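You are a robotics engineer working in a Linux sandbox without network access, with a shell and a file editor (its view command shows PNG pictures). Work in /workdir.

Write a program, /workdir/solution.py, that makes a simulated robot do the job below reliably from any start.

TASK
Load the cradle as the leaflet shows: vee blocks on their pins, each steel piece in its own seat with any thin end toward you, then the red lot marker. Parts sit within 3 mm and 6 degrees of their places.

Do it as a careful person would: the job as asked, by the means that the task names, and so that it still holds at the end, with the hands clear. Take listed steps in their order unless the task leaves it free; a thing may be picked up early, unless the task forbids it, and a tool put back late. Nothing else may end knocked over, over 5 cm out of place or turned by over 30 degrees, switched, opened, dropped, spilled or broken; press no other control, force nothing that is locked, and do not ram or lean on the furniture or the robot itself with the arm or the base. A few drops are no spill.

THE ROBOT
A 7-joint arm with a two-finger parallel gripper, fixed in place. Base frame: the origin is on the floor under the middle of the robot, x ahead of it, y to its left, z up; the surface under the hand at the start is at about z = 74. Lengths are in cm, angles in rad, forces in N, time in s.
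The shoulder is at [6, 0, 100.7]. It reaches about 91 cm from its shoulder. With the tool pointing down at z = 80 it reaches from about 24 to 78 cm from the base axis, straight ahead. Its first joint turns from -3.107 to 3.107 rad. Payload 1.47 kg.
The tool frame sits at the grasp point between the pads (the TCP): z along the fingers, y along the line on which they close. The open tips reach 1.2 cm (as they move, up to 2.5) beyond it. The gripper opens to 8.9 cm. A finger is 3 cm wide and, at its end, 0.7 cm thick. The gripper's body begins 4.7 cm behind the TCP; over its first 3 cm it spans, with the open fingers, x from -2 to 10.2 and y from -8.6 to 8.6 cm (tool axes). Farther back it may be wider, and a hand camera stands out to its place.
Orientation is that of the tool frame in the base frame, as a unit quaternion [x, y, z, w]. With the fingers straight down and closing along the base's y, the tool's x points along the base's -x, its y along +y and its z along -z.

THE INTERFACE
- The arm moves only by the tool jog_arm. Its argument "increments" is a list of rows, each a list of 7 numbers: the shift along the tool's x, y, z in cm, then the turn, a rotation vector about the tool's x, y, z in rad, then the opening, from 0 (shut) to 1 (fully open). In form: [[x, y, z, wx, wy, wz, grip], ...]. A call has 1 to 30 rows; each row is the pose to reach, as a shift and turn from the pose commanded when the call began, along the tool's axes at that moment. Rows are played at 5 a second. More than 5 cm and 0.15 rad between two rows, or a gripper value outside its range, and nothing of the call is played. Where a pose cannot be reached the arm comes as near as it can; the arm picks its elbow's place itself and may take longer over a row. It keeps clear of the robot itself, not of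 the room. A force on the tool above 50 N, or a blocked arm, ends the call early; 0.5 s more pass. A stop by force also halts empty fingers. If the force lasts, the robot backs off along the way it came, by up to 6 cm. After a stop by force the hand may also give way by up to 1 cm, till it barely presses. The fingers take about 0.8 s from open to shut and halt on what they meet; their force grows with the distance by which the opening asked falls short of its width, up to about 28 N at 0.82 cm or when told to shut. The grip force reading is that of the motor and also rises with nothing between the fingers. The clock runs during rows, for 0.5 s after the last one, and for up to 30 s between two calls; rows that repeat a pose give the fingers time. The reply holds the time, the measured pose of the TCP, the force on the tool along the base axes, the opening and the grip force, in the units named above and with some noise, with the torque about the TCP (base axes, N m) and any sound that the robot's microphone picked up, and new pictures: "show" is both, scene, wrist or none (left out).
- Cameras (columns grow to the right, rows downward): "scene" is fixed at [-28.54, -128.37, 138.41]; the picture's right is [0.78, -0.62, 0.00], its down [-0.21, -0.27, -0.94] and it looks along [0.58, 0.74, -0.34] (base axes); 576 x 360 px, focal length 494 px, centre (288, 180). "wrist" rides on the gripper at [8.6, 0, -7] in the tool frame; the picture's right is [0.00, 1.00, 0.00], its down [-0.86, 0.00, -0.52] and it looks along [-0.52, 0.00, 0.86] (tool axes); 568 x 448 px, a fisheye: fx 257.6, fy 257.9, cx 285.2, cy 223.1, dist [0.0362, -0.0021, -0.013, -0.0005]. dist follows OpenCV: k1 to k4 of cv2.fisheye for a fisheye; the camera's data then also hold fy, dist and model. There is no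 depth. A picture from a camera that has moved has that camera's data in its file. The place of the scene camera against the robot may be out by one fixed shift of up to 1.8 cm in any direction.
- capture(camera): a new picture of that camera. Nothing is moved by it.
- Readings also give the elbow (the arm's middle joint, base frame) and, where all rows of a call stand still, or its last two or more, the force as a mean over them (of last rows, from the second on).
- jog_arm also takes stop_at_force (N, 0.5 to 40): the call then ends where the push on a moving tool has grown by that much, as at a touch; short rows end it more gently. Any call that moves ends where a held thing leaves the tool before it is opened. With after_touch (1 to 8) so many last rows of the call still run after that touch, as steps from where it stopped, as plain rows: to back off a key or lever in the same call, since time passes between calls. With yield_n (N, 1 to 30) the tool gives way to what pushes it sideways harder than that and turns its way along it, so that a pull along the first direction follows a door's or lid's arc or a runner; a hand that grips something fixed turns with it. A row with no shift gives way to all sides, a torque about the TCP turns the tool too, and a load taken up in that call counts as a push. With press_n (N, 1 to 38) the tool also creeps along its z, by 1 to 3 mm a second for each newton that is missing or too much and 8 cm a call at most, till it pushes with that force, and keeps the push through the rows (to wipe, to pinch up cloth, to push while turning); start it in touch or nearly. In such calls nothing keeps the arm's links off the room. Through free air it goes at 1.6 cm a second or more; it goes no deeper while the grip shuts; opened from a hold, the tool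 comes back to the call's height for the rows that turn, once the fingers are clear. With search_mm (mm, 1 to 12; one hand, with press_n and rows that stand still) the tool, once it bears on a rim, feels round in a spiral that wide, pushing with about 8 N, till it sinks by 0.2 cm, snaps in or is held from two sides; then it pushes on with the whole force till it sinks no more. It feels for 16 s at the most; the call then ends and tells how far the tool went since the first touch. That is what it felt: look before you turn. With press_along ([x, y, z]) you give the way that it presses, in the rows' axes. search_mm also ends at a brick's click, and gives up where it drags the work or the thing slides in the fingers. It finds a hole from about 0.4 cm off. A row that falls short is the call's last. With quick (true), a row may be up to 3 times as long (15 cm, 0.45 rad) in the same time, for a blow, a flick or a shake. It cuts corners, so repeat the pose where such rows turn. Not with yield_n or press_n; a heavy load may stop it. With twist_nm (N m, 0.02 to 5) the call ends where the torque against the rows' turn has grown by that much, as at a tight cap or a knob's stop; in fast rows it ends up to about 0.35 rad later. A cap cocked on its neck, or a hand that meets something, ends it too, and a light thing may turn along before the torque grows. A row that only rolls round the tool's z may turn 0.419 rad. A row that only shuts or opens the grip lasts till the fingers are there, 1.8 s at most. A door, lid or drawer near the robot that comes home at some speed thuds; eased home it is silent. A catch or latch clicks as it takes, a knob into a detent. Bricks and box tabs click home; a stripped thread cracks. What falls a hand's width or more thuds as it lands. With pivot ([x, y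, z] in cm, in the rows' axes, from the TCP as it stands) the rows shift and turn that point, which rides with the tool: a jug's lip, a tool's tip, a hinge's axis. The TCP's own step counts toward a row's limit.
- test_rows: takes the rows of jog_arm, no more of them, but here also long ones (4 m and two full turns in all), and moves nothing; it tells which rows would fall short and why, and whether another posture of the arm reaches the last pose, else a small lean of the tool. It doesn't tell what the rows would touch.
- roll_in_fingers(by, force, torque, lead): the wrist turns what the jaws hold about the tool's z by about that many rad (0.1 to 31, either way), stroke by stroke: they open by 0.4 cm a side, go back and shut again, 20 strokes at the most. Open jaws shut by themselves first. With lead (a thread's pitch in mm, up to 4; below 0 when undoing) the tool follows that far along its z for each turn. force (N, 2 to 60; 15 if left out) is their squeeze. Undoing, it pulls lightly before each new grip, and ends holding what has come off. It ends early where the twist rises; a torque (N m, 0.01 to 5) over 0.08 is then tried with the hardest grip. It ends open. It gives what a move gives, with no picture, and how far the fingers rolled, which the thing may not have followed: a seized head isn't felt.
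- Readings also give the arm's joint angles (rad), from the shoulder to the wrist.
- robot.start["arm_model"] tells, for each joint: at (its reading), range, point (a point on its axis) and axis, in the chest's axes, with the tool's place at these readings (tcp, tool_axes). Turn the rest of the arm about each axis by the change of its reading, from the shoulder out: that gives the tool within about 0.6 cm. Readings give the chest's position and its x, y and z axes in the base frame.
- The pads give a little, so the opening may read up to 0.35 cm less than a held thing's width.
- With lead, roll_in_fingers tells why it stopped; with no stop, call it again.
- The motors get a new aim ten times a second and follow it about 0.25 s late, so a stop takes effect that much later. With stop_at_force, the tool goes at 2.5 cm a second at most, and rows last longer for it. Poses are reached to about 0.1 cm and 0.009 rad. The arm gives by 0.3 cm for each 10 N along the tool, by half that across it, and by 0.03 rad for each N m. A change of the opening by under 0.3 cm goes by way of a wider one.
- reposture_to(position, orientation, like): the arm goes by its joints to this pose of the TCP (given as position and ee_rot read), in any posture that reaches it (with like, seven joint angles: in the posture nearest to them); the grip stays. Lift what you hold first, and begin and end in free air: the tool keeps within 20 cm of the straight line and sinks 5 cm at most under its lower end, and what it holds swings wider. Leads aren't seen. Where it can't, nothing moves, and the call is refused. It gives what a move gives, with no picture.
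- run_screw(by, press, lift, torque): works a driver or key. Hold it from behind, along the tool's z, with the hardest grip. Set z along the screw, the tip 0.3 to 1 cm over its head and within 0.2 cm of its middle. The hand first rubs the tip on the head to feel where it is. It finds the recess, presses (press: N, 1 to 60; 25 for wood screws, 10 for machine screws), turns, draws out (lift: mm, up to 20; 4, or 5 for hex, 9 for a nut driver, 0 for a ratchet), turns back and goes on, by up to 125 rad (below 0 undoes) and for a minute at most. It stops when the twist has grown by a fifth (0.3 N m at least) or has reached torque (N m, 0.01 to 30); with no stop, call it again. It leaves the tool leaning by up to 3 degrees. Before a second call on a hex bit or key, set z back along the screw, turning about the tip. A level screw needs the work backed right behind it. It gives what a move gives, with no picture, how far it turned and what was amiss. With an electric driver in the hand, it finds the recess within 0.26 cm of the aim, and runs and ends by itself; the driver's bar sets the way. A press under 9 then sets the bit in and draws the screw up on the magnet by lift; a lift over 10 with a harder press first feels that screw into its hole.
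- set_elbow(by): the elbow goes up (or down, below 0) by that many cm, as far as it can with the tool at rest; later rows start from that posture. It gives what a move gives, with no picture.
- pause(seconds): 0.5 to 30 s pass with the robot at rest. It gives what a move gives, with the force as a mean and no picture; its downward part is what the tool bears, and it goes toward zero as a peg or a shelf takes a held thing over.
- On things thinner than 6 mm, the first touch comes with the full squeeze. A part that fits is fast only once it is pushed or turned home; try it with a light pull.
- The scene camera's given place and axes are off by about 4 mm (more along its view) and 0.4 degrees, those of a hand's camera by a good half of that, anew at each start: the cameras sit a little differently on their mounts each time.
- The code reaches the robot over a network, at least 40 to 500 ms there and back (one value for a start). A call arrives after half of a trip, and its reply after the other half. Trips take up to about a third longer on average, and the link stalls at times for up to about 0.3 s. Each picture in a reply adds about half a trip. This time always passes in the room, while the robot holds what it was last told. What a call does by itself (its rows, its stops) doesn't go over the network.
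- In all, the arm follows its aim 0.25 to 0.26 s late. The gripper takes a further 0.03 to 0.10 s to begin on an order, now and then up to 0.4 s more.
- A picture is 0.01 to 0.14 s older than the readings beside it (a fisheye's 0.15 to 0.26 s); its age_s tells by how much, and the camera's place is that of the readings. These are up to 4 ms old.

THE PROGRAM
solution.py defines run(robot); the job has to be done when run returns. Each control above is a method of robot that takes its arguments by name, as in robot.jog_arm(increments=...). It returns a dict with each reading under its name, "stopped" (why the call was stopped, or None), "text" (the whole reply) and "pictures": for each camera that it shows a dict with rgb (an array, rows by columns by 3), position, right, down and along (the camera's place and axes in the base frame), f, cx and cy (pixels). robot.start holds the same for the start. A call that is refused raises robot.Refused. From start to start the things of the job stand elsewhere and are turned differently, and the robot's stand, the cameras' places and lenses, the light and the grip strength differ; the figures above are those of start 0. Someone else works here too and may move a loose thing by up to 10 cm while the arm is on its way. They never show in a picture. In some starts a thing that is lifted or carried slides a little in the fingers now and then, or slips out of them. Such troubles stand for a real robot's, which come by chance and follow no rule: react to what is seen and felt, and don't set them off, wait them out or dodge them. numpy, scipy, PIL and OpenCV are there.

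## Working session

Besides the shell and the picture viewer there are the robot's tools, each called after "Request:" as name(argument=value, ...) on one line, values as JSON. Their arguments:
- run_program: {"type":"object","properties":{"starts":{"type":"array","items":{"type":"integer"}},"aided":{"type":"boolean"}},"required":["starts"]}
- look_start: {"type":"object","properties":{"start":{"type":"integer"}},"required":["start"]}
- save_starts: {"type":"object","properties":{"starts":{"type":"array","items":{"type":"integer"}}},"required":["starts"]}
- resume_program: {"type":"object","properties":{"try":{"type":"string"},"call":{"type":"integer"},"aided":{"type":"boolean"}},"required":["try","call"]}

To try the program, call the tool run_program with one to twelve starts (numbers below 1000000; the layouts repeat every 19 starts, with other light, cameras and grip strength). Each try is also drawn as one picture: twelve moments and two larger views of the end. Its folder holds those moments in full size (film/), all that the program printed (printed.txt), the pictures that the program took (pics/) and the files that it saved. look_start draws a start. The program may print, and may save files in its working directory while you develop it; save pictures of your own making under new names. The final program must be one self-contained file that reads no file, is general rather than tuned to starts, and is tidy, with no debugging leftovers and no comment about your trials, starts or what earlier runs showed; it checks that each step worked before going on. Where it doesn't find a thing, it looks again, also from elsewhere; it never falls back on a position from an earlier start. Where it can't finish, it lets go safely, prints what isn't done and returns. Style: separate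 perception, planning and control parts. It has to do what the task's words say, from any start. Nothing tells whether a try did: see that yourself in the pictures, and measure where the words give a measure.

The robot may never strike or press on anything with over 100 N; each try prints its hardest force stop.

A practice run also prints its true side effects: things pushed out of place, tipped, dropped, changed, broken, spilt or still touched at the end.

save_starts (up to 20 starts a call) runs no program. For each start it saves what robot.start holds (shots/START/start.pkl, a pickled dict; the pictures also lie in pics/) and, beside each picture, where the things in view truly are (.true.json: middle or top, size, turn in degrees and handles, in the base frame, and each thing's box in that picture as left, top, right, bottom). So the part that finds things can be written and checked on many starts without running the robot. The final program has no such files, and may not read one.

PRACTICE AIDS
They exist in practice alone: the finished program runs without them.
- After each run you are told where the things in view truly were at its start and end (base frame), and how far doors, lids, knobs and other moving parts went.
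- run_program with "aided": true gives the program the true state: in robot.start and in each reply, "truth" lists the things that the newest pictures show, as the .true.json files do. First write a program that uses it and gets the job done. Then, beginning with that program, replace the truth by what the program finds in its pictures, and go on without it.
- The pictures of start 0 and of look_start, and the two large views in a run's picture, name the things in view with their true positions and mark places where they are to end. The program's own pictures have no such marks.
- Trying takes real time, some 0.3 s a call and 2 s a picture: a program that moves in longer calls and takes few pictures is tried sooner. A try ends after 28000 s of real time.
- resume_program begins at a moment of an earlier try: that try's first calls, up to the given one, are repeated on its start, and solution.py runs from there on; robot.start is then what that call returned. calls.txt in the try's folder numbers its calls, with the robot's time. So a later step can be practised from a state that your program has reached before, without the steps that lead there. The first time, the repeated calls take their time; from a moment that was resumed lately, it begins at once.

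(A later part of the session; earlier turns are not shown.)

View /workdir/tmp/m1.png

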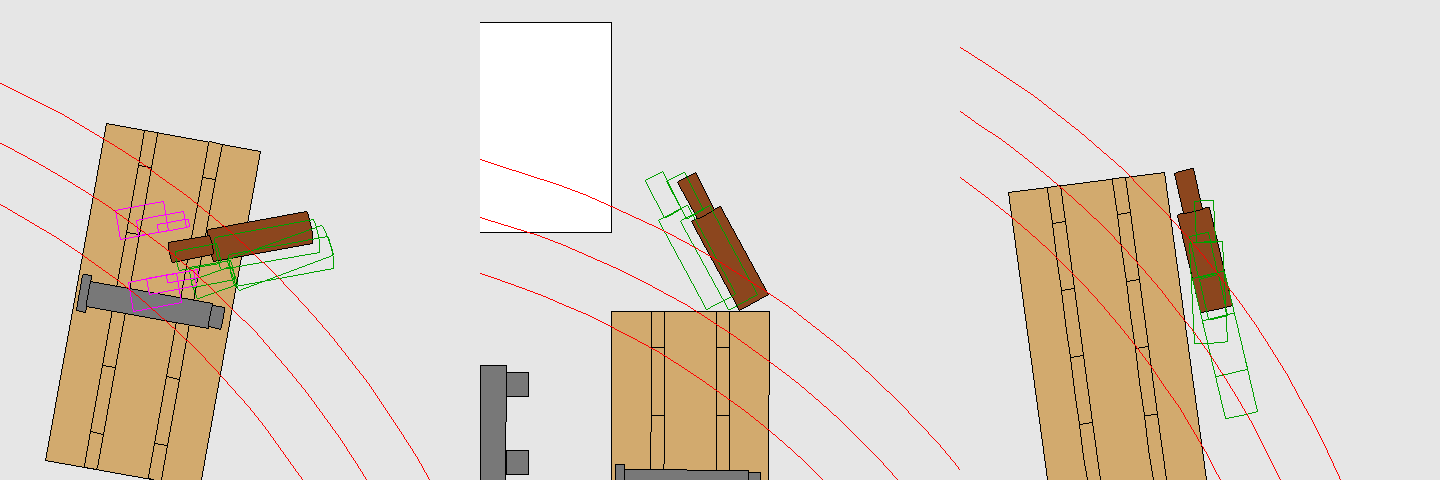

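```bash
cd /workdir && ls . src dev && wc -l src/*.py && cat src/0_models.py
```

```text
.:
__pycache__
data
dev
pics
runs
shots
solution.py
src
start0
tmp

dev:
base.py
build.sh
cam.py
coarse.py
collect.py
debug_tail.py
ed.py
exp1.py
exp2.py
exp3.py
geo0.py
lib.py
mis.sh
par.sh
show.py
t1.py
t10.py
t11.py
t12.py
t13.py
t14.py
t15.py
t2.py
t20.py
t21.py
t22.py
t23.py
t24.py
t25.py
t26.py
t27.py
t3.py
t4.py
t5.py
t6.py
t7.py
t8.py
t9.py

src:
0_models.py
1_percept.py
2_detect.py
3_plan.py
4_control.py
5_job.py
  314 src/0_models.py
  260 src/1_percept.py
  300 src/2_detect.py
  432 src/3_plan.py
   83 src/4_control.py
  336 src/5_job.py
 1725 total
"""Load the cradle as its leaflet shows: vee blocks, steel pieces, lot marker.

The file has five parts: models of the things, perception, planning, control and
the job that ties them together. Lengths are in cm, angles in rad, forces in N.
"""
from collections import Counter, namedtuple
from copy import copy
from functools import lru_cache
from itertools import product

import cv2
import numpy as np
from scipy.spatial import ConvexHull
from scipy.spatial.transform import Rotation

# =============================================================================
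# Models: poses, solids, and the shapes of the things and of the hand
# =============================================================================

X, Y, Z = np.eye(3)


def unit(v):
    return v / (np.linalg.norm(v, axis=-1, keepdims=True) + 1e-12)


def turn(rotation_vector):
    return Rotation.from_rotvec(rotation_vector).as_matrix()


def turn_vector(matrix):
    return Rotation.from_matrix(matrix).as_rotvec()


def angle_between(a, b):
    return np.arctan2(np.linalg.norm(np.cross(a, b)), np.dot(a, b))


def swing(a, b):
    """The shortest rotation vector that takes direction a to direction b."""
    return unit(np.cross(a, b)) * angle_between(a, b)


def ramp(value, low, high):
    """0 at low, 1 at high, and level beyond them."""
    return np.clip((value - low) / (high - low), 0, 1)


def grid(*axes):
    return np.stack(np.meshgrid(*axes, indexing="ij"), -1)


class Pose:
    """A rigid transform: position p and rotation matrix R."""

    def __init__(self, p=(0, 0, 0), R=np.eye(3)):
        self.p, self.R = np.array(p, float), np.array(R, float)

    def __matmul__(self, other):
        return Pose(self.apply(other.p), self.R @ other.R)

    def inverse(self):
        return Pose(-self.p @ self.R, self.R.T)

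    def apply(self, points):
        return np.asarray(points, float) @ self.R.T + self.p

    def local(self, points):
        return (np.asarray(points, float) - self.p) @ self.R

    def shifted(self, by):
        return Pose(self.p + by, self.R)

    def turned(self, rotation_vector, about=None):
        R, about = turn(rotation_vector), self.p if about is None else about
        return Pose(about + R @ (self.p - about), R @ self.R)


def line_points(a, b, spacing):
    """Points spread along a segment, with their directions."""
    a, b = np.array(a, float), np.array(b, float)
    count = max(1, int(np.linalg.norm(b - a) / spacing))
    steps = (np.arange(count)[:, None] + 0.5) / count
    return np.hstack([a + steps * (b - a), np.tile(unit(b - a), (count, 1))])


def box(xs, ys, zs):
    return np.array(list(product(xs, ys, zs)), float)


def ring(radius, z, count=16):
    angles = np.arange(count) * 2 * np.pi / count
    return np.c_[radius * np.cos(angles), radius * np.sin(angles), np.full(count, z)]


def drum(z0, z1, radius, count=16):
    return np.vstack([ring(radius, z0, count), ring(radius, z1, count)])


def prism_edges(corners, depth, spacing):
    """Edge points of a polygon that is drawn out along the vector depth."""
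    corners = np.array(corners, float)
    segments = []
    for a, b in zip(corners, np.roll(corners, -1, 0)):
        segments += [(a, b), (a + depth, b + depth), (a, a + depth)]
    return np.vstack([line_points(a, b, spacing) for a, b in segments])


class Solid:
    """A union of convex pieces, with points on its sharp edges."""

    def __init__(self, pieces, edges=np.zeros((0, 6)), steps=()):
        self.pieces, self.edges, self.steps = pieces, edges, steps
        self.corners = np.vstack(pieces)
        self.middle = (self.corners.min(0) + self.corners.max(0)) / 2
        self.radius = np.linalg.norm(self.corners - self.middle, axis=1).max()
        faces = [np.unique(ConvexHull(piece).equations.round(5), axis=0) for piece in pieces]
        most = max(map(len, faces))
        faces = np.array([np.resize(f, (most, 4)) for f in faces], np.float32).transpose(1, 0, 2)
        self.normals, self.offsets = faces[..., :3], faces[..., 3:]

    @classmethod
    def turned(cls, steps, spacing=0.4):
        """A round part along z; each step is (from, to, radius)."""
        circles = []
        for z0, z1, radius in steps:
            for z in (z0, z1):
                points = ring(radius, z, int(2 * np.pi * radius / (0.6 * spacing)))
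                circles.append(np.hstack([points, unit(np.cross(Z, points))]))
        return cls([drum(*step) for step in steps], np.vstack(circles), steps)

    def distance(self, points):
        """Signed distance of points from the surface; it never overestimates."""
        return (self.normals @ points.T.astype(np.float32) + self.offsets).max(0).min(0)

    def first_hit(self, origin, directions, grow=0.0):
        """Where rays enter the solid, in lengths of their directions; inf for a miss."""
        slope = self.normals @ directions.T.astype(np.float32)
        height = self.normals @ origin[:, None].astype(np.float32) + self.offsets - np.float32(grow)
        with np.errstate(divide="ignore", invalid="ignore"):
            at = -height / slope
        enter = np.where(slope < 0, at, 0).max(0)
        leave = np.where(slope >= 0, at, np.inf).min(0)
        return np.where(enter < leave, enter, np.inf).min(0)

    def outline(self, eye):
        """Edge points seen from eye, their outward directions and which are silhouette."""
        edges = [self.edges]
        away = np.hypot(eye[0], eye[1])
        for z0, z1, radius in self.steps:
            for side in (-1, 1) if away > radius else ():
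                angle = np.arctan2(eye[1], eye[0]) + side * np.arccos(radius / away)
                foot = radius * np.array([np.cos(angle), np.sin(angle), 0])
                edges.append(line_points(foot + z0 * Z, foot + z1 * Z, 0.35))
        edges = np.vstack(edges)
        edges = edges[self.first_hit(eye, edges[:, :3] - eye, -0.02) > 1]
        points = edges[:, :3]
        across = unit(np.cross(edges[:, 3:], points - eye))
        ahead, behind = (np.isinf(self.first_hit(eye, points + s * across - eye)) for s in (0.06, -0.06))
        across[behind] *= -1
        keep = ~(ahead & behind)
        return points[keep], across[keep], (ahead | behind)[keep]


def vee_block(height):
    """A block with its origin in the middle of its foot, long along x."""
    half, flat, notch = 2.2, 1.85, height - 1.05
    profile = [(-half, 0), (half, 0), (half, height), (flat, height),
               (0, notch), (-flat, height), (-half, height)]
    wing = [(-0.5, 0), (half, 0), (half, height), (flat, height), (0, notch), (-0.5, notch - 0.3)]
    pieces = [np.array([(side * x, y, z) for x, z in wing for y in (-1, 1)]) for side in (-1, 1)]
    return Solid(pieces, prism_edges([(x, -1, z) for x, z in profile], 2 * Y, 0.28))


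# The cradle's frame lies on the bench under its middle: x away from the robot, y to the left.
RAIL_X, RAIL_TOP, BAR_Y, BAR_HALF = 4.2, 2.4, 17.0, 1.15
SEAT_YS = (12.4, 6.2, 0.0, -6.2, -12.4)
PIN_HEIGHT, MARKER_PIN_HEIGHT = 1.0, 1.6


def cradle_solid():
    x0, x1, y0, y1 = RAIL_X - BAR_HALF, RAIL_X + BAR_HALF, BAR_Y - BAR_HALF, BAR_Y + BAR_HALF
    pieces = [box((s * x0, s * x1), (-y1, y1), (0, RAIL_TOP)) for s in (-1, 1)]
    pieces += [box((-x1, x1), (s * y0, s * y1), (0, RAIL_TOP)) for s in (-1, 1)]
    rims = [[(-x, -y, 0), (x, -y, 0), (x, y, 0), (-x, y, 0)] for x, y in ((x0, y0), (x1, y1))]
    return Solid(pieces, np.vstack([prism_edges(rim, RAIL_TOP * Z, 0.6) for rim in rims]))


def fittings_solid():
    """The cradle's pins and bolt tabs."""
    pieces = [box((x - 0.3, x + 0.3), (-14, 14), (0, RAIL_TOP + PIN_HEIGHT)) for x in (-RAIL_X, RAIL_X)]
    pieces += [box((x - 1.1, x + 1.1), (y - 1, y + 1), (0, 0.9)) for x in (-3.6, 3.6) for y in (-19.2, 19.2)]
    return Solid(pieces + [box((-0.4, 0.4), (BAR_Y - 0.4, BAR_Y + 0.4), (0, RAIL_TOP + MARKER_PIN_HEIGHT))])


def board_solid():
    """The wooden tray of the steel pieces: a plate and two ribs with five shallow notches."""
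    length, width, plate, notch, crest = 15.7, 7.2, 0.6, 1.38, 1.9
    pieces = [box((-length, length), (-width, width), (0, plate))]
    for x, y in product(np.linspace(-15.5, 15.5, 6), (-3, 3)):
        ends = np.clip([x - 3.1, x + 3.1], -length, length)
        pieces.append(np.vstack([box(ends, (y - 0.6, y + 0.6), (0, notch)), box([x], (y - 0.6, y + 0.6), [crest])]))
    rim = np.array([(-length, -width, 0), (length, -width, 0), (length, width, 0), (-length, width, 0)])
    return Solid(pieces, prism_edges(rim, plate * Z, 0.8))


def leaflet_solid():
    """The leaflet on its stand, with the origin in the middle of its lower edge."""
    sheet = [(0, -21, 0), (0, 21, 0), (13.9, 21, 26.5), (13.9, -21, 26.5)]
    edges = [line_points(a, b, 1.0) for a, b in zip(sheet, np.roll(sheet, 1, 0))]
    return Solid([np.vstack([sheet, box([19.3], (-21, 21), [0])])], np.vstack(edges))


Kind = namedtuple("Kind", "name colour solid")
LOW = Kind("low vee block", "blue", vee_block(2.6))
HIGH = Kind("high vee block", "yellow", vee_block(3.29))
MARKER = Kind("lot marker", "red", Solid.turned([(0, 3.0, 1.3), (3.0, 4.25, 0.85)]))
DARK = Kind("dark round blank", "steel", Solid.turned([(-6.5, 6.5, 1.4)]))
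BRIGHT = Kind("bright round blank", "steel", Solid.turned([(-6.2, 6.2, 1.3)]))
STEPPED = Kind("rusty stepped blank", "rust", Solid.turned([(-6.5, 2.7, 1.5), (2.7, 6.5, 0.9)]))
SHAFT = Kind("flanged shaft", "steel", Solid.turned([(-6.65, -5.85, 1.7), (-5.85, 5.5, 1.2), (5.5, 6.65, 1.0)]))
CRADLE = Kind("cradle", "steel", cradle_solid())
FITTINGS = Kind("pins and tabs", "steel", fittings_solid())
BOARD = Kind("board", "wood", board_solid())
LEAFLET = Kind("leaflet", "paper", leaflet_solid())
BLOCKS, POLISHED = (LOW, HIGH), (DARK, BRIGHT, SHAFT)
RODS = POLISHED + (STEPPED,)


class Body:
    """A thing of some kind at some pose."""

    def __init__(self, kind, pose):
        self.kind, self.solid, self.pose = kind, kind.solid, pose

    @property
    def middle(self):
        return self.pose.apply(self.solid.middle)

    @property
    def corners(self):
        return self.pose.apply(self.solid.corners)

    def distance(self, points):
        return self.solid.distance(self.pose.local(points))

    def first_hit(self, origin, directions, grow=0.0):
        return self.solid.first_hit(self.pose.local(origin), directions @ self.pose.R, grow)


Seat = namedtuple("Seat", "name kind pose pin")


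def leaflet_seats():
    """Each part's place in the cradle's frame, in the leaflet's order. Thin ends are at a rod's +z."""
    rods = (DARK, BRIGHT, STEPPED, STEPPED, SHAFT)
    blocks, pieces = [], []
    for (rail, x), (index, y) in product((("far", RAIL_X), ("near", -RAIL_X)), enumerate(SEAT_YS)):
        kind = HIGH if rail == "near" and rods[index] is STEPPED else LOW
        blocks.append(Seat(f"{rail} pins {index + 1}", kind, Pose([x, y, RAIL_TOP], turn(np.pi / 2 * Z)), PIN_HEIGHT))
    for index, (kind, y) in enumerate(zip(rods, SEAT_YS)):
        height = RAIL_TOP + 1.5 + diameter(kind) / 2 / np.cos(np.pi / 6)
        pieces.append(Seat(f"seat {index + 1}", kind, Pose([0.15 * (kind is SHAFT), y, height], turn(-np.pi / 2 * Y)), 0))
    marker = Seat("the end pin", MARKER, Pose([0, BAR_Y, RAIL_TOP]), MARKER_PIN_HEIGHT)
    return sorted(blocks, key=lambda seat: seat.kind is HIGH) + pieces + [marker]


def diameter(kind):
    """The diameter of a round part's longest step."""
    return 2 * max(kind.solid.steps, key=lambda step: step[1] - step[0])[2]


def balance_point(kind):
    """Where a round part's centre of mass lies along its axis."""
    z0, z1, radius = np.transpose(kind.solid.steps)
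    return np.average((z0 + z1) / 2, weights=(z1 - z0) * radius ** 2)


def misfit(body, pose):
    """By how many cm and rad a body is off a pose, its symmetries aside."""
    shift = np.linalg.norm(body.middle - pose.apply(body.solid.middle))
    tilt, yaw = (angle_between(body.pose.R[:, axis], pose.R[:, axis]) for axis in (2, 0))
    if body.kind in (DARK, BRIGHT):
        tilt = min(tilt, np.pi - tilt)
    return shift, max(tilt, min(yaw, np.pi - yaw) * (body.kind in BLOCKS))


SEATS = leaflet_seats()


def resting(kind, R, spot):
    """A body turned by R that rests on a level surface with its middle over spot."""
    offsets = (kind.solid.corners - kind.solid.middle) @ R.T
    return Body(kind, Pose(spot - offsets[:, 2].min() * Z - R @ kind.solid.middle, R))


def lies_flat(body, height):
    """Whether a body rests squarely on a level surface at that height."""
    return abs(body.corners[:, 2].min() - height) < 0.1 and np.abs(body.pose.R[2]).max() > 0.9999


def finger_reach(opening):
    """How far the fingertips stand beyond the TCP; they move on an arc."""
    return np.interp(opening, [0, 2.2, 4.5, 6.7, 8.9], [2.5, 2.5, 2.35, 1.95, 1.25])


def finger_boxes(opening):
    """Tip, pad and knuckle of both fingers in the tool frame."""
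    inner, tip = opening / 2, finger_reach(opening)
    sections = ((1.5, 0.7, 0.0, 0.6), (1.5, 1.45, 0.6, 4.2), (1.7, 2.7, 4.2, 7.2))
    return [box((-half, half), (side * inner, side * (inner + thick)), (tip - far, tip - near))
            for side in (-1, 1) for half, thick, near, far in sections]
```

```bash
cd /workdir && cat src/3_plan.py
```

```text
# =============================================================================
# Planning: reach, clearance, paths, viewpoints and grasps
# =============================================================================

SHOULDER = np.array([6.0, 0.0, 100.7])
CAMERA_MOUNT = np.array([8.6, 0.0, -7.0])
DOWN = np.diag([1.0, -1.0, -1.0])
FULLY_OPEN = 8.9
STAND_OFF = 7.0
EASY, DETOUR, MOST_COST = 2.5, 6.0, 45.0  # costs of a plain grasp, of setting a part down, and of the worst grasp
MOST_STRETCH, MOST_TILT, MOST_TWIST = 64.6, np.radians(66), np.radians(160)


def to_polar(tool):
    """A tool pose as bearing, radius, height, two tilts and the twist of the wrist."""
    x, y, _ = tool.p - SHOULDER
    bearing = np.arctan2(y, x)
    R = turn(-bearing * Z) @ tool.R @ DOWN
    tilt = swing(Z, R[:, 2])
    twist = turn(-tilt) @ R
    return np.array([bearing, np.hypot(x, y), tool.p[2], tilt[0], tilt[1], np.arctan2(twist[1, 0], twist[0, 0])])


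def from_polar(bearing, radius, height, tilt_x, tilt_y, twist):
    R = turn(bearing * Z)
    return Pose(SHOULDER * [1, 1, 0] + R @ [radius, 0, height], R @ turn([tilt_x, tilt_y, 0]) @ turn(twist * Z) @ DOWN)


def tilt_of(tool):
    return np.arccos(np.clip(-tool.R[2, 2], -1, 1))


def wrist_point(tool):
    """The wrist joint as seen from the shoulder."""
    return tool.apply(7.6 * unit(tool.local(SHOULDER) * [1, 1, 0]) - 24.7 * Z) - SHOULDER


def stretch(tool):
    return np.linalg.norm(wrist_point(tool))


def wrist_bend(tool):
    """The sine of the hand's downward bend from the forearm; near zero the wrist flips over."""
    upper_arm, forearm, crook = 29.8, 35.1, 0.222
    wrist, length = wrist_point(tool), stretch(tool)
    angle = np.arccos(np.clip((forearm ** 2 + length ** 2 - upper_arm ** 2) / (2 * forearm * length), -1, 1))
    return tool.R[:, 2] @ turn((angle + crook + np.pi / 2) * unit(np.cross(Z, wrist))) @ unit(wrist)


def reachable(tool):
    return (12 < stretch(tool) < MOST_STRETCH and tilt_of(tool) < MOST_TILT and wrist_bend(tool) > 0.12
            and abs(to_polar(tool)[5]) < MOST_TWIST)


def box_surface(corners, spacing):
    low, high = corners.min(0), corners.max(0)
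    points = grid(*(np.linspace(a, b, int(np.ceil((b - a) / spacing)) + 1) for a, b in zip(low, high))).reshape(-1, 3)
    return points[(np.isclose(points, low) | np.isclose(points, high)).any(1)]


@lru_cache(maxsize=None)
def hand_points(opening):
    """Points on the fingers and, with a centimetre to spare, on the linkage, camera and wrist."""
    half = 7.2 + 0.27 * opening
    bulk = (box((-3, 3), (-half, half), (-13, -3.7)), box((2, 11.2), (-5, 5), (-14, -3.7)),
            box((-5.5, 5.5), (-6, 6), (-30, -8)))
    fingers = [box_surface(b, spacing) for b, spacing in zip(finger_boxes(opening), (0.5, 0.6, 1.0) * 2)]
    return np.vstack(fingers + [box_surface(b, spacing) for b, spacing in zip(bulk, (2, 2, 4))])


def body_points(body):
    """Points spread over a part's surface, in the frame in which its pose is given."""
    rings = [ring(radius, z, 8) for z0, z1, radius in body.solid.steps for z in np.arange(z0, z1, 1.0)]
    return body.pose.apply(np.vstack([body.solid.edges[::2, :3]] + rings))


def clearance(points, bodies, enough=1.5):
    """The least distance from the points to the bodies, counted up to enough."""
    least = enough
    for body in bodies:
        near = points[np.linalg.norm(points - body.middle, axis=1) < body.solid.radius + enough]
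        near = near[near[:, 2] < body.corners[:, 2].max() + enough] if len(near) else near
        if len(near):
            least = min(least, float(body.distance(near).min()))
    return least


def free_space(scene, points, bodies):
    """The clearance from the bodies, the bench and the sides of the work area."""
    _, y, z = scene.cradle.pose.local(points).T
    return min(clearance(points, bodies), z.min(), y[z < 28].min(initial=0) - WORK_AREA[1][0] + 2)


def straight(start, goal, step=3.0):
    """Poses along a straight move."""
    shift, rotation = goal.p - start.p, turn_vector(goal.R @ start.R.T)
    count = int(max(np.linalg.norm(shift) / step, np.linalg.norm(rotation) / 0.12)) + 1
    return [start.turned(t * rotation).shifted(t * shift) for t in np.arange(1, count + 1) / count]


def sweep(a, b, pace=1.0):
    """Poses along a move between two polar poses."""
    d = b - a
    length = np.linalg.norm([d[0] * max(a[1], b[1]), d[1], d[2]])
    angle = abs(d[0] + d[5]) + np.hypot(d[3], d[4]) + abs(d[0]) * max(np.hypot(*a[3:5]), np.hypot(*b[3:5]))
    count = int(np.ceil(max(length / (4.0 * pace), angle / 0.13) - 1e-3))
    return [from_polar(*(a + d * (i + 1) / count)) for i in range(count)]


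def plan_path(scene, start, twist, goal, opening, load=None):
    """The lowest clear path from start, where the wrist has that twist, to goal, or None.

    load is a held Body in the tool frame; it is carried slowly, and turned before it gets near the goal.
    """
    a, b = to_polar(start), to_polar(goal)
    a[5] += 2 * np.pi * np.round((twist - a[5]) / (2 * np.pi))
    if scene is None:
        return sweep(a, b) + [goal]
    pace = 0.6 if load else 1.0
    points = np.vstack([hand_points(round(opening, 1))] + ([body_points(load)] if load else []))
    ends = [max(pose.p[2], scene.height + 5.2 - (points @ pose.R[2]).min()) for pose in (start, goal)]
    for rise, pull in sorted(product((0, 1, 2, 3.5, 5, 8, 13, 20, 28), (0, 5, 12, 22)), key=lambda way: way[0] + way[1] / 2):
        up, over = a.copy(), b.copy()
        up[2], over[2] = np.maximum(ends, min(ends) + rise)
        for q in (up, over):
            q[1] -= max(stretch(from_polar(*q)) - MOST_STRETCH, 0)
        first, last = (np.r_[q[0], max(q[1] - pull, min(q[1], 32)), q[2:]] for q in (up, over))
        turned = first + 0.25 * (last - first)
        turned[5] = np.clip(last[5] + last[0] - turned[0], -MOST_TWIST, MOST_TWIST)
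        stops = [up, first] + [turned] * bool(load) + [last, over]
        cruise = [pose for pair in zip(stops, stops[1:]) for pose in sweep(*pair, pace)]
        checks = [pose for pair in zip([from_polar(*up)] + cruise, cruise) for pose in straight(*pair, 2.0)]
        if all(stretch(pose) < MOST_STRETCH + 0.2 and free_space(scene, pose.apply(points), scene.bodies()) > 0.9 for pose in checks):
            return sweep(a, up, pace) + cruise + sweep(over, b, pace) + [goal]
    return None


def viewpoint(scene, eye, twist=0.0):
    """A tool pose within reach and clear of things from which the camera looks down from at or near eye."""
    bearing, radius = to_polar(Pose(eye, DOWN))[:2]
    for back, tilt in product(np.arange(0, 45, 1.5), (0.0, 0.2) if twist else (0.45, 0.6, 0.3, 0.15, 0.0)):
        tool = from_polar(bearing, max(radius - back, 32), eye[2] + back / 5, 0, -tilt, twist)
        tool = tool.shifted(-tool.R @ CAMERA_MOUNT)
        if stretch(tool) < 63 and wrist_bend(tool) > 0.25 and is_free(scene, tool, FULLY_OPEN):
            break
    return tool


def is_free(scene, tool, opening):
    return reachable(tool) and free_space(scene, tool.apply(hand_points(opening)), scene.bodies()) > 1.2


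def pinches(body):
    """The ways to take a body between the pads: (cost, point, closing direction, approach, width)."""
    pose, axis = body.pose, body.pose.R[:, 2]
    if body.kind in BLOCKS:
        sides = [(abs(x) + up, [x, 0, 1.25 + up], Y, 2.0) for x, up in product((0, -0.8, 0.8, -1.6, 1.6), (0, 0.6))]
        sides += [(2 + abs(y) + up, [0, y, 1.25 + up], X, 4.4) for y, up in product((0, -0.8, 0.8), (0, 0.7))]
        sides += [(4, body.solid.middle - 0.07 * Z, Z, 2 * body.solid.middle[2] - 0.14)]
        for cost, point, closing, width in sides:
            closing = pose.R @ closing
            if abs(closing[2]) < 0.75:
                yield cost, pose.apply(point), closing, unit(closing * closing[2] - Z), width
    elif abs(axis[2]) > 0.9:
        for closing in ring(1, 0, 24)[:12] @ pose.R.T:
            yield 0, body.middle + (3 if body.kind in RODS else -0.5) * Z, closing, -axis * np.sign(axis[2]), diameter(body.kind)
    else:
        for shift in (0, -0.7, 0.7, -1.4, 1.4, -2.5, 2.5) if body.kind in RODS else (0, 0.5):
            yield from round_pinches(body, balance_point(body.kind) + shift, 1.5 * shift ** 2 + 0.3 * abs(shift))


def round_pinches(body, place, cost):
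    """The pinches of a lying round part at one place along its axis."""
    axis = body.pose.R[:, 2]
    width = 2 * max(radius for z0, z1, radius in body.solid.steps if z0 - 1.7 < place < z1 + 1.7)
    for roll in np.radians((0, -10, 10, -20, 20, -32, 32)):
        closing = turn(roll * axis) @ unit(np.cross(axis, Z))
        yield cost + 2.5 * abs(roll), body.pose.apply(place * Z), closing, np.cross(axis, closing), width


def in_tool(body, tool):
    """A body as seen from the tool; a round one is rolled so that its y is the fingers'."""
    pose = tool.inverse() @ body.pose
    if body.kind not in BLOCKS:
        pose = Pose(pose.p, pose.R @ turn(np.arctan2(-pose.R[1, 0], pose.R[1, 1]) * Z))
    return Body(body.kind, pose)


def squeezed(body, tool, planned):
    """A body in the tool frame after the pads have pushed it to their middle and turned it square to them."""
    pose = in_tool(body, tool).pose
    pose = pose.turned(swing(pose.R @ planned.pose.R[1], Y), about=Y * pose.apply(planned.pose.local(2 * Z)) + 2 * Z)
    return Body(body.kind, pose.shifted(-Y * pose.apply(body.solid.middle)))


def symmetries(kind):
    spins = [turn(angle * Z) for angle in np.radians(np.arange(0, 360, 30 if kind is MARKER else 180))]
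    return spins + [turn(np.pi * Y) @ R for R in spins if kind in (DARK, BRIGHT)]


Release = namedtuple("Release", "cost tool opening")
Grasp = namedtuple("Grasp", "cost part tool opening width load seat drag")


def plan_release(scene, tool, width, bodies, margin):
    """The Release at a tool pose if the hand can get there and let go, else None."""
    if reachable(tool) and reachable(tool.shifted(5 * Z)):
        for gap, cost in ((1.4, 0), (0.6, 1)):
            points = np.vstack([hand_points(round(width + gap, 1)), hand_points(round(width, 1))])
            if min(free_space(scene, tool.apply(points) + up * Z, bodies) for up in (0, 2)) > margin:
                return Release(cost + 3 * tilt_of(tool) ** 2 + ramp(stretch(tool), 61, 64), tool, width + gap)
    return None


def plan_seating(scene, load, width, seat, but=None, margin=-0.1):
    """The best Release that leaves a held part in its seat, or None."""
    place, options = scene.place(seat), []
    if clearance(body_points(Body(load.kind, place)), [b for b in scene.loose if b is not but]) < 0:
        return None
    for R in symmetries(load.kind):
        release = plan_release(scene, place @ Pose(R=R) @ load.pose.inverse(), width, scene.bodies(but), margin)
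        if release:
            best_side = scene.cradle.pose.R[:, 0 if load.kind in RODS else 1]
            options.append(release._replace(cost=release.cost + 0.15 * (1 - release.tool.R[:, 0] @ best_side)))
    return min(options, key=lambda option: option.cost, default=None)


def parking_spots(scene, but=None):
    """Free spots of the bench within easy reach, the roomiest first."""
    spots = scene.cradle.pose.apply(grid(np.arange(*WORK_AREA[0], 2), np.arange(-44, 45, 2), [0]).reshape(-1, 3))
    radius = np.linalg.norm((spots - SHOULDER)[:, :2], axis=1)
    spots = spots[(radius > 30) & (radius < 67)]
    room = np.min([b.distance(spots + 0.3 * Z) for b in scene.bodies(but)] + [[scene.inside_bench(p) - 3 for p in spots]], 0)
    best = []
    while room.max() > 3 and len(best) < 10:
        best.append(spots[room.argmax()])
        room[np.linalg.norm(spots - best[-1], axis=1) < 8] = 0
    return best


def ways_to_rest(kind):
    """(cost, turn) of each way in which a part can rest on the bench; the cost is that of the turning still to do."""
    on_end, on_side = ([turn(s * np.pi / 2 * axis) for s in (-1, 1)] for axis in (Y, X))
    if kind in RODS:
        return [(0, R) for R in on_end]
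    return [(0, np.eye(3))] + [(12, R) for R in on_end + on_side * (kind in BLOCKS)] + [(22, turn(np.pi * X))]


def can_be_righted(body, bodies):
    """Whether the hand has room to lean far over toward the top of a lying part."""
    top = body.pose.R[:, 2] if abs(body.pose.R[2, 2]) < 0.5 else body.pose.R[:, 0]
    side = np.cross(top, Z)
    tools = [Pose(body.middle, np.c_[top, side, -Z]).turned(-lean * side) @ Pose(-back * Z, turn(twist * Z))
             for (lean, twist), back in product(((np.pi / 6, 0), (np.pi / 3, np.pi)), (2.5, 2.5 + STAND_OFF))]
    return all(map(reachable, tools)) and all(clearance(tool.apply(hand_points(6.6)), bodies) > 1 for tool in tools)


def plan_parking(scene, load, width, spots, but=None, margin=-0.2, limit=np.inf):
    """A Release that sets a held part down on the bench, upright if the hand can turn that far, or None."""
    bodies = scene.bodies(but)
    for cost, rest in ways_to_rest(load.kind):
        if cost > limit or tilt_of(Pose(R=rest @ load.pose.R.T)) > MOST_TILT:
            continue
        for spot in spots:
            parked = [resting(load.kind, turn(yaw * Z) @ rest, spot) for yaw in np.radians(np.arange(0, 360, 30))]
            tools = [(body.pose @ load.pose.inverse(), body) for body in parked]
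            if tools[0][0].apply(hand_points(round(width, 1)))[:, 2].min() < scene.height + margin:
                break
            for tool, body in sorted(tools, key=lambda pair: awkwardness(pair[0])):
                if clearance(body_points(body), bodies, 3) > 2 and (cost == 0 or can_be_righted(body, bodies)):
                    release = plan_release(scene, tool, width, bodies, margin)
                    if release:
                        return release._replace(cost=release.cost + cost)
    return None


def awkwardness(tool):
    """A cost for twisting the wrist, stretching the arm and leaning the fingers toward the robot."""
    _, _, _, _, inward, twist = to_polar(tool)
    return 0.04 * twist ** 2 + 1.5 * ramp(stretch(tool), 60, 64) + 2 * max(inward, 0) + tilt_of(tool)


def fit_fingers(scene, body, point, R, width, skew, lifting):
    """(cost, tool, opening): how deep and how wide the fingers best go around a point, or None."""
    soft = [b for b in scene.loose if b is not body]
    hard = [b for b in scene.bodies(body) if b not in soft]
    span = width / np.cos(skew) + 3 * abs(np.tan(skew))
    depths = np.array([0.75, 0.45, 0.2, 0.0, -0.2, -0.45, -0.75])
    if not lifting:
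        depth_costs = np.interp(depths, (-0.75, -0.45, 0.3), (8, 2, 0))
    elif body.kind in RODS:  # a corner of a pitched finger reaches deeper than its middle
        depth_costs = np.interp(depths + abs(R[:, 2] @ body.pose.R[:, 2]), (-0.2, -0.1, 0.1, 0.3, 0.5, 0.75), (40, 16, 8, 3, 0.8, 0))
    else:
        across, _, along = Pose(point, R).local(body_points(body)).T
        depth_costs = np.interp(depths - along[np.abs(across) < 1.5].min(), (0.3, 0.45, 0.7, 1.15), (40, 5, 1.5, 0))
    depth_costs += 0.6 * (depths[0] - depths)
    best = None
    for (depth, depth_cost), (gap, gap_cost) in product(zip(depths, depth_costs), ((2.2, 0), (1.2, 0.4), (0.6, 1.2))):
        if best and depth_cost + gap_cost >= best[0]:
            continue
        tool, opening = Pose(point + (depth - finger_reach(width)) * R[:, 2], R), round(min(span + gap, FULLY_OPEN), 1)
        shut = tool.apply(hand_points(round(width, 1)))
        if shut[:, 2].min() < scene.height + 0.2 or max(stretch(tool), stretch(tool @ Pose(-STAND_OFF * Z))) > MOST_STRETCH:
            continue
        points = np.vstack([shut] + [tool.apply(hand_points(opening) - back * Z) for back in (0, 3, STAND_OFF)])
        room = free_space(scene, points, hard)
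        if room < -1.2:
            return None
        if room > 0.05:
            beside = clearance(points, soft)
            cost = depth_cost + gap_cost + 2 * ramp(min(clearance(points, hard), beside), 0.5, 0) + 12 * ramp(beside, 0.1, -0.8)
            if beside > -0.8 and (best is None or cost < best[0]):
                best = cost, tool, opening
    return best


def best_grasp(scene, body, ways_to_pinch, sequel, lifting, bias, limit):
    """The cheapest Grasp under a limit and its Release, or (None, None).

    sequel(tool, load, width, budget) plans the Release; bias(tool) is an extra cost.
    """
    pitches = np.radians((0, -12, 12, -22, 22, -30, 30, -36, 36, -45, 45, -56, 56, -62, 62))
    ways = [(pinch[0] + 1.5 * abs(pitch) + (10 if body.kind in RODS else 4) * abs(skew), pinch, side, pitch, skew)
            for pinch, side, pitch, skew in product(ways_to_pinch, (1, -1), pitches, np.radians((0, -15, 15, -28, 28)))
            if skew == 0 or (body.kind is not MARKER and abs(skew) * pinch[4] < 1.5)]
    best = None, None
    for cost, (_, point, closing, approach, width), side, pitch, skew in sorted(ways, key=lambda way: way[0]):
        if cost >= limit:
            break
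        approach = turn(pitch * closing) @ approach
        R = turn(skew * Z) @ np.c_[np.cross(side * closing, approach), side * closing, approach]
        rough = Pose(point - 2.6 * R[:, 2], R)
        if not reachable(rough):
            continue
        cost += awkwardness(rough) + bias(rough)
        fingers = cost < limit and fit_fingers(scene, body, point, R, width, skew, lifting)
        if not fingers or cost + fingers[0] >= limit:
            continue
        cost, tool, opening = cost + fingers[0], *fingers[1:]
        load = in_tool(body, tool.turned(-skew * Z, point))
        release = sequel(tool, load, width, limit - cost)
        if release and cost + release.cost < limit:
            limit = cost + release.cost
            best = Grasp(limit, body, tool, opening, width, load, None, None), release
    return best


def plan_lift(scene, body, seat, bias, limit):
    """The Grasp that brings a body to its seat, directly or by way of the bench; with no seat, aside."""
    spots = parking_spots(scene, body) if limit > DETOUR else []

    def set_down(_, load, width, budget):
        release = seat and plan_seating(scene, load, width, seat, body, 0.15)
        if release or budget < DETOUR:
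            return release
        release = plan_parking(scene, load, width, spots, body, 0.15, budget - DETOUR)
        return release and release._replace(cost=release.cost + DETOUR)

    grasp, _ = best_grasp(scene, body, pinches(body), set_down, True, bias, limit)
    return grasp and grasp._replace(seat=seat)


def easier_places(scene, rod, limit):
    """(cost, pose) of places to which a rod can be slid and from which it is easier to lift."""
    rest = scene.without(rod)
    touching = min(clearance(body_points(rod), rest.bodies()), 0.5) - 0.12
    places = []
    for direction, yaw in product(ring(1, 0, 12), (0, -0.06, 0.06)):
        direction = turn(np.arctan2(*rod.pose.R[1::-1, 2]) * Z) @ direction
        for length in range(1, 11):
            moved = Body(rod.kind, rod.pose.turned(yaw * length * Z).shifted(length * direction))
            if (clearance(body_points(moved), rest.bodies()) < touching or scene.inside_bench(moved.middle) < 5
                    or np.linalg.norm(moved.middle - SHOULDER) > max(np.linalg.norm(rod.middle - SHOULDER), 80)):
                break
            if length in (1, 3, 6, 10):
                grasp, _ = best_grasp(rest, moved, round_pinches(moved, balance_point(rod.kind), 0.15 * length),
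                                      lambda *_: Release(0, None, 0), True, lambda _: 0, limit)
                if grasp:
                    places.append((grasp.cost, moved.pose))
                    limit = min(limit, grasp.cost + 1)
    return sorted(places, key=lambda place: place[0])[:8]


def plan_drag(scene, rod, bias, limit):
    """A Grasp that slides a rod to an easier place without lifting it; it may be shallow or at an end."""
    places, bodies = easier_places(scene, rod, min(limit - 4, 10)), scene.bodies(rod)

    def slide(tool, load, width, _):
        for cost, pose in places:
            goal = pose @ load.pose.inverse()
            release = plan_release(scene, goal, width, bodies, 0.0)
            if release and all(clearance(t.apply(hand_points(round(width, 1))), bodies) > 0 for t in straight(tool, goal, 1.0)):
                return release._replace(cost=cost / 2)
        return None

    ways = [pinch for place in (0, -2, 2, -4, 4, -5.5, 5.5) for pinch in round_pinches(rod, place, 0.1 * abs(place))]
    grasp, release = best_grasp(scene, rod, ways if places else [], slide, False, bias, limit)
    return grasp and grasp._replace(drag=release)


def plan_grasp(scene, body, seat, avoid=(), keep=None, limit=MOST_COST):
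    """The best Grasp to get a body on its way to a seat, or None.

    Tool poses like those in avoid cost extra, and so do those unlike keep.
    """
    def bias(tool):
        repeats = sum(np.linalg.norm(t.p - tool.p) < 2 and np.linalg.norm(t.R - tool.R) < 0.35 for t in avoid)
        return 2.5 * repeats + (min(np.linalg.norm(keep.R - tool.R), 1.0) if keep else 0)

    lift = plan_lift(scene, body, seat, bias, limit)
    cost = lift.cost - DETOUR * (seat is None) if lift else limit
    drag = body.kind in RODS and cost > 7.5 and plan_drag(scene, body, bias, min(1.5 * cost, limit))
    return drag._replace(seat=seat) if drag else lift


def plan_pick(scene, parts, seat, avoid):
    """The Grasp of the first of the parts that is easy to take, else of the easiest, or of one that is in its way."""
    best = None
    for part in parts:
        best = plan_grasp(scene, part, seat, avoid, limit=best.cost if best else MOST_COST) or best
        if best and best.cost < EASY:
            return best
    part, cost = (best.part, best.cost) if best else (parts[0], MOST_COST)
    needed = np.vstack([body_points(part), body_points(Body(seat.kind, scene.place(seat)))])
    for other in scene.loose if cost > DETOUR else ():
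        if other is not part and clearance(needed, [other], 4) < 4:
            aside = plan_grasp(scene, other, None, avoid, limit=cost + DETOUR)
            if aside and plan_grasp(scene.without(other), part, seat, avoid, limit=cost - 5):
                return aside
    return best
```

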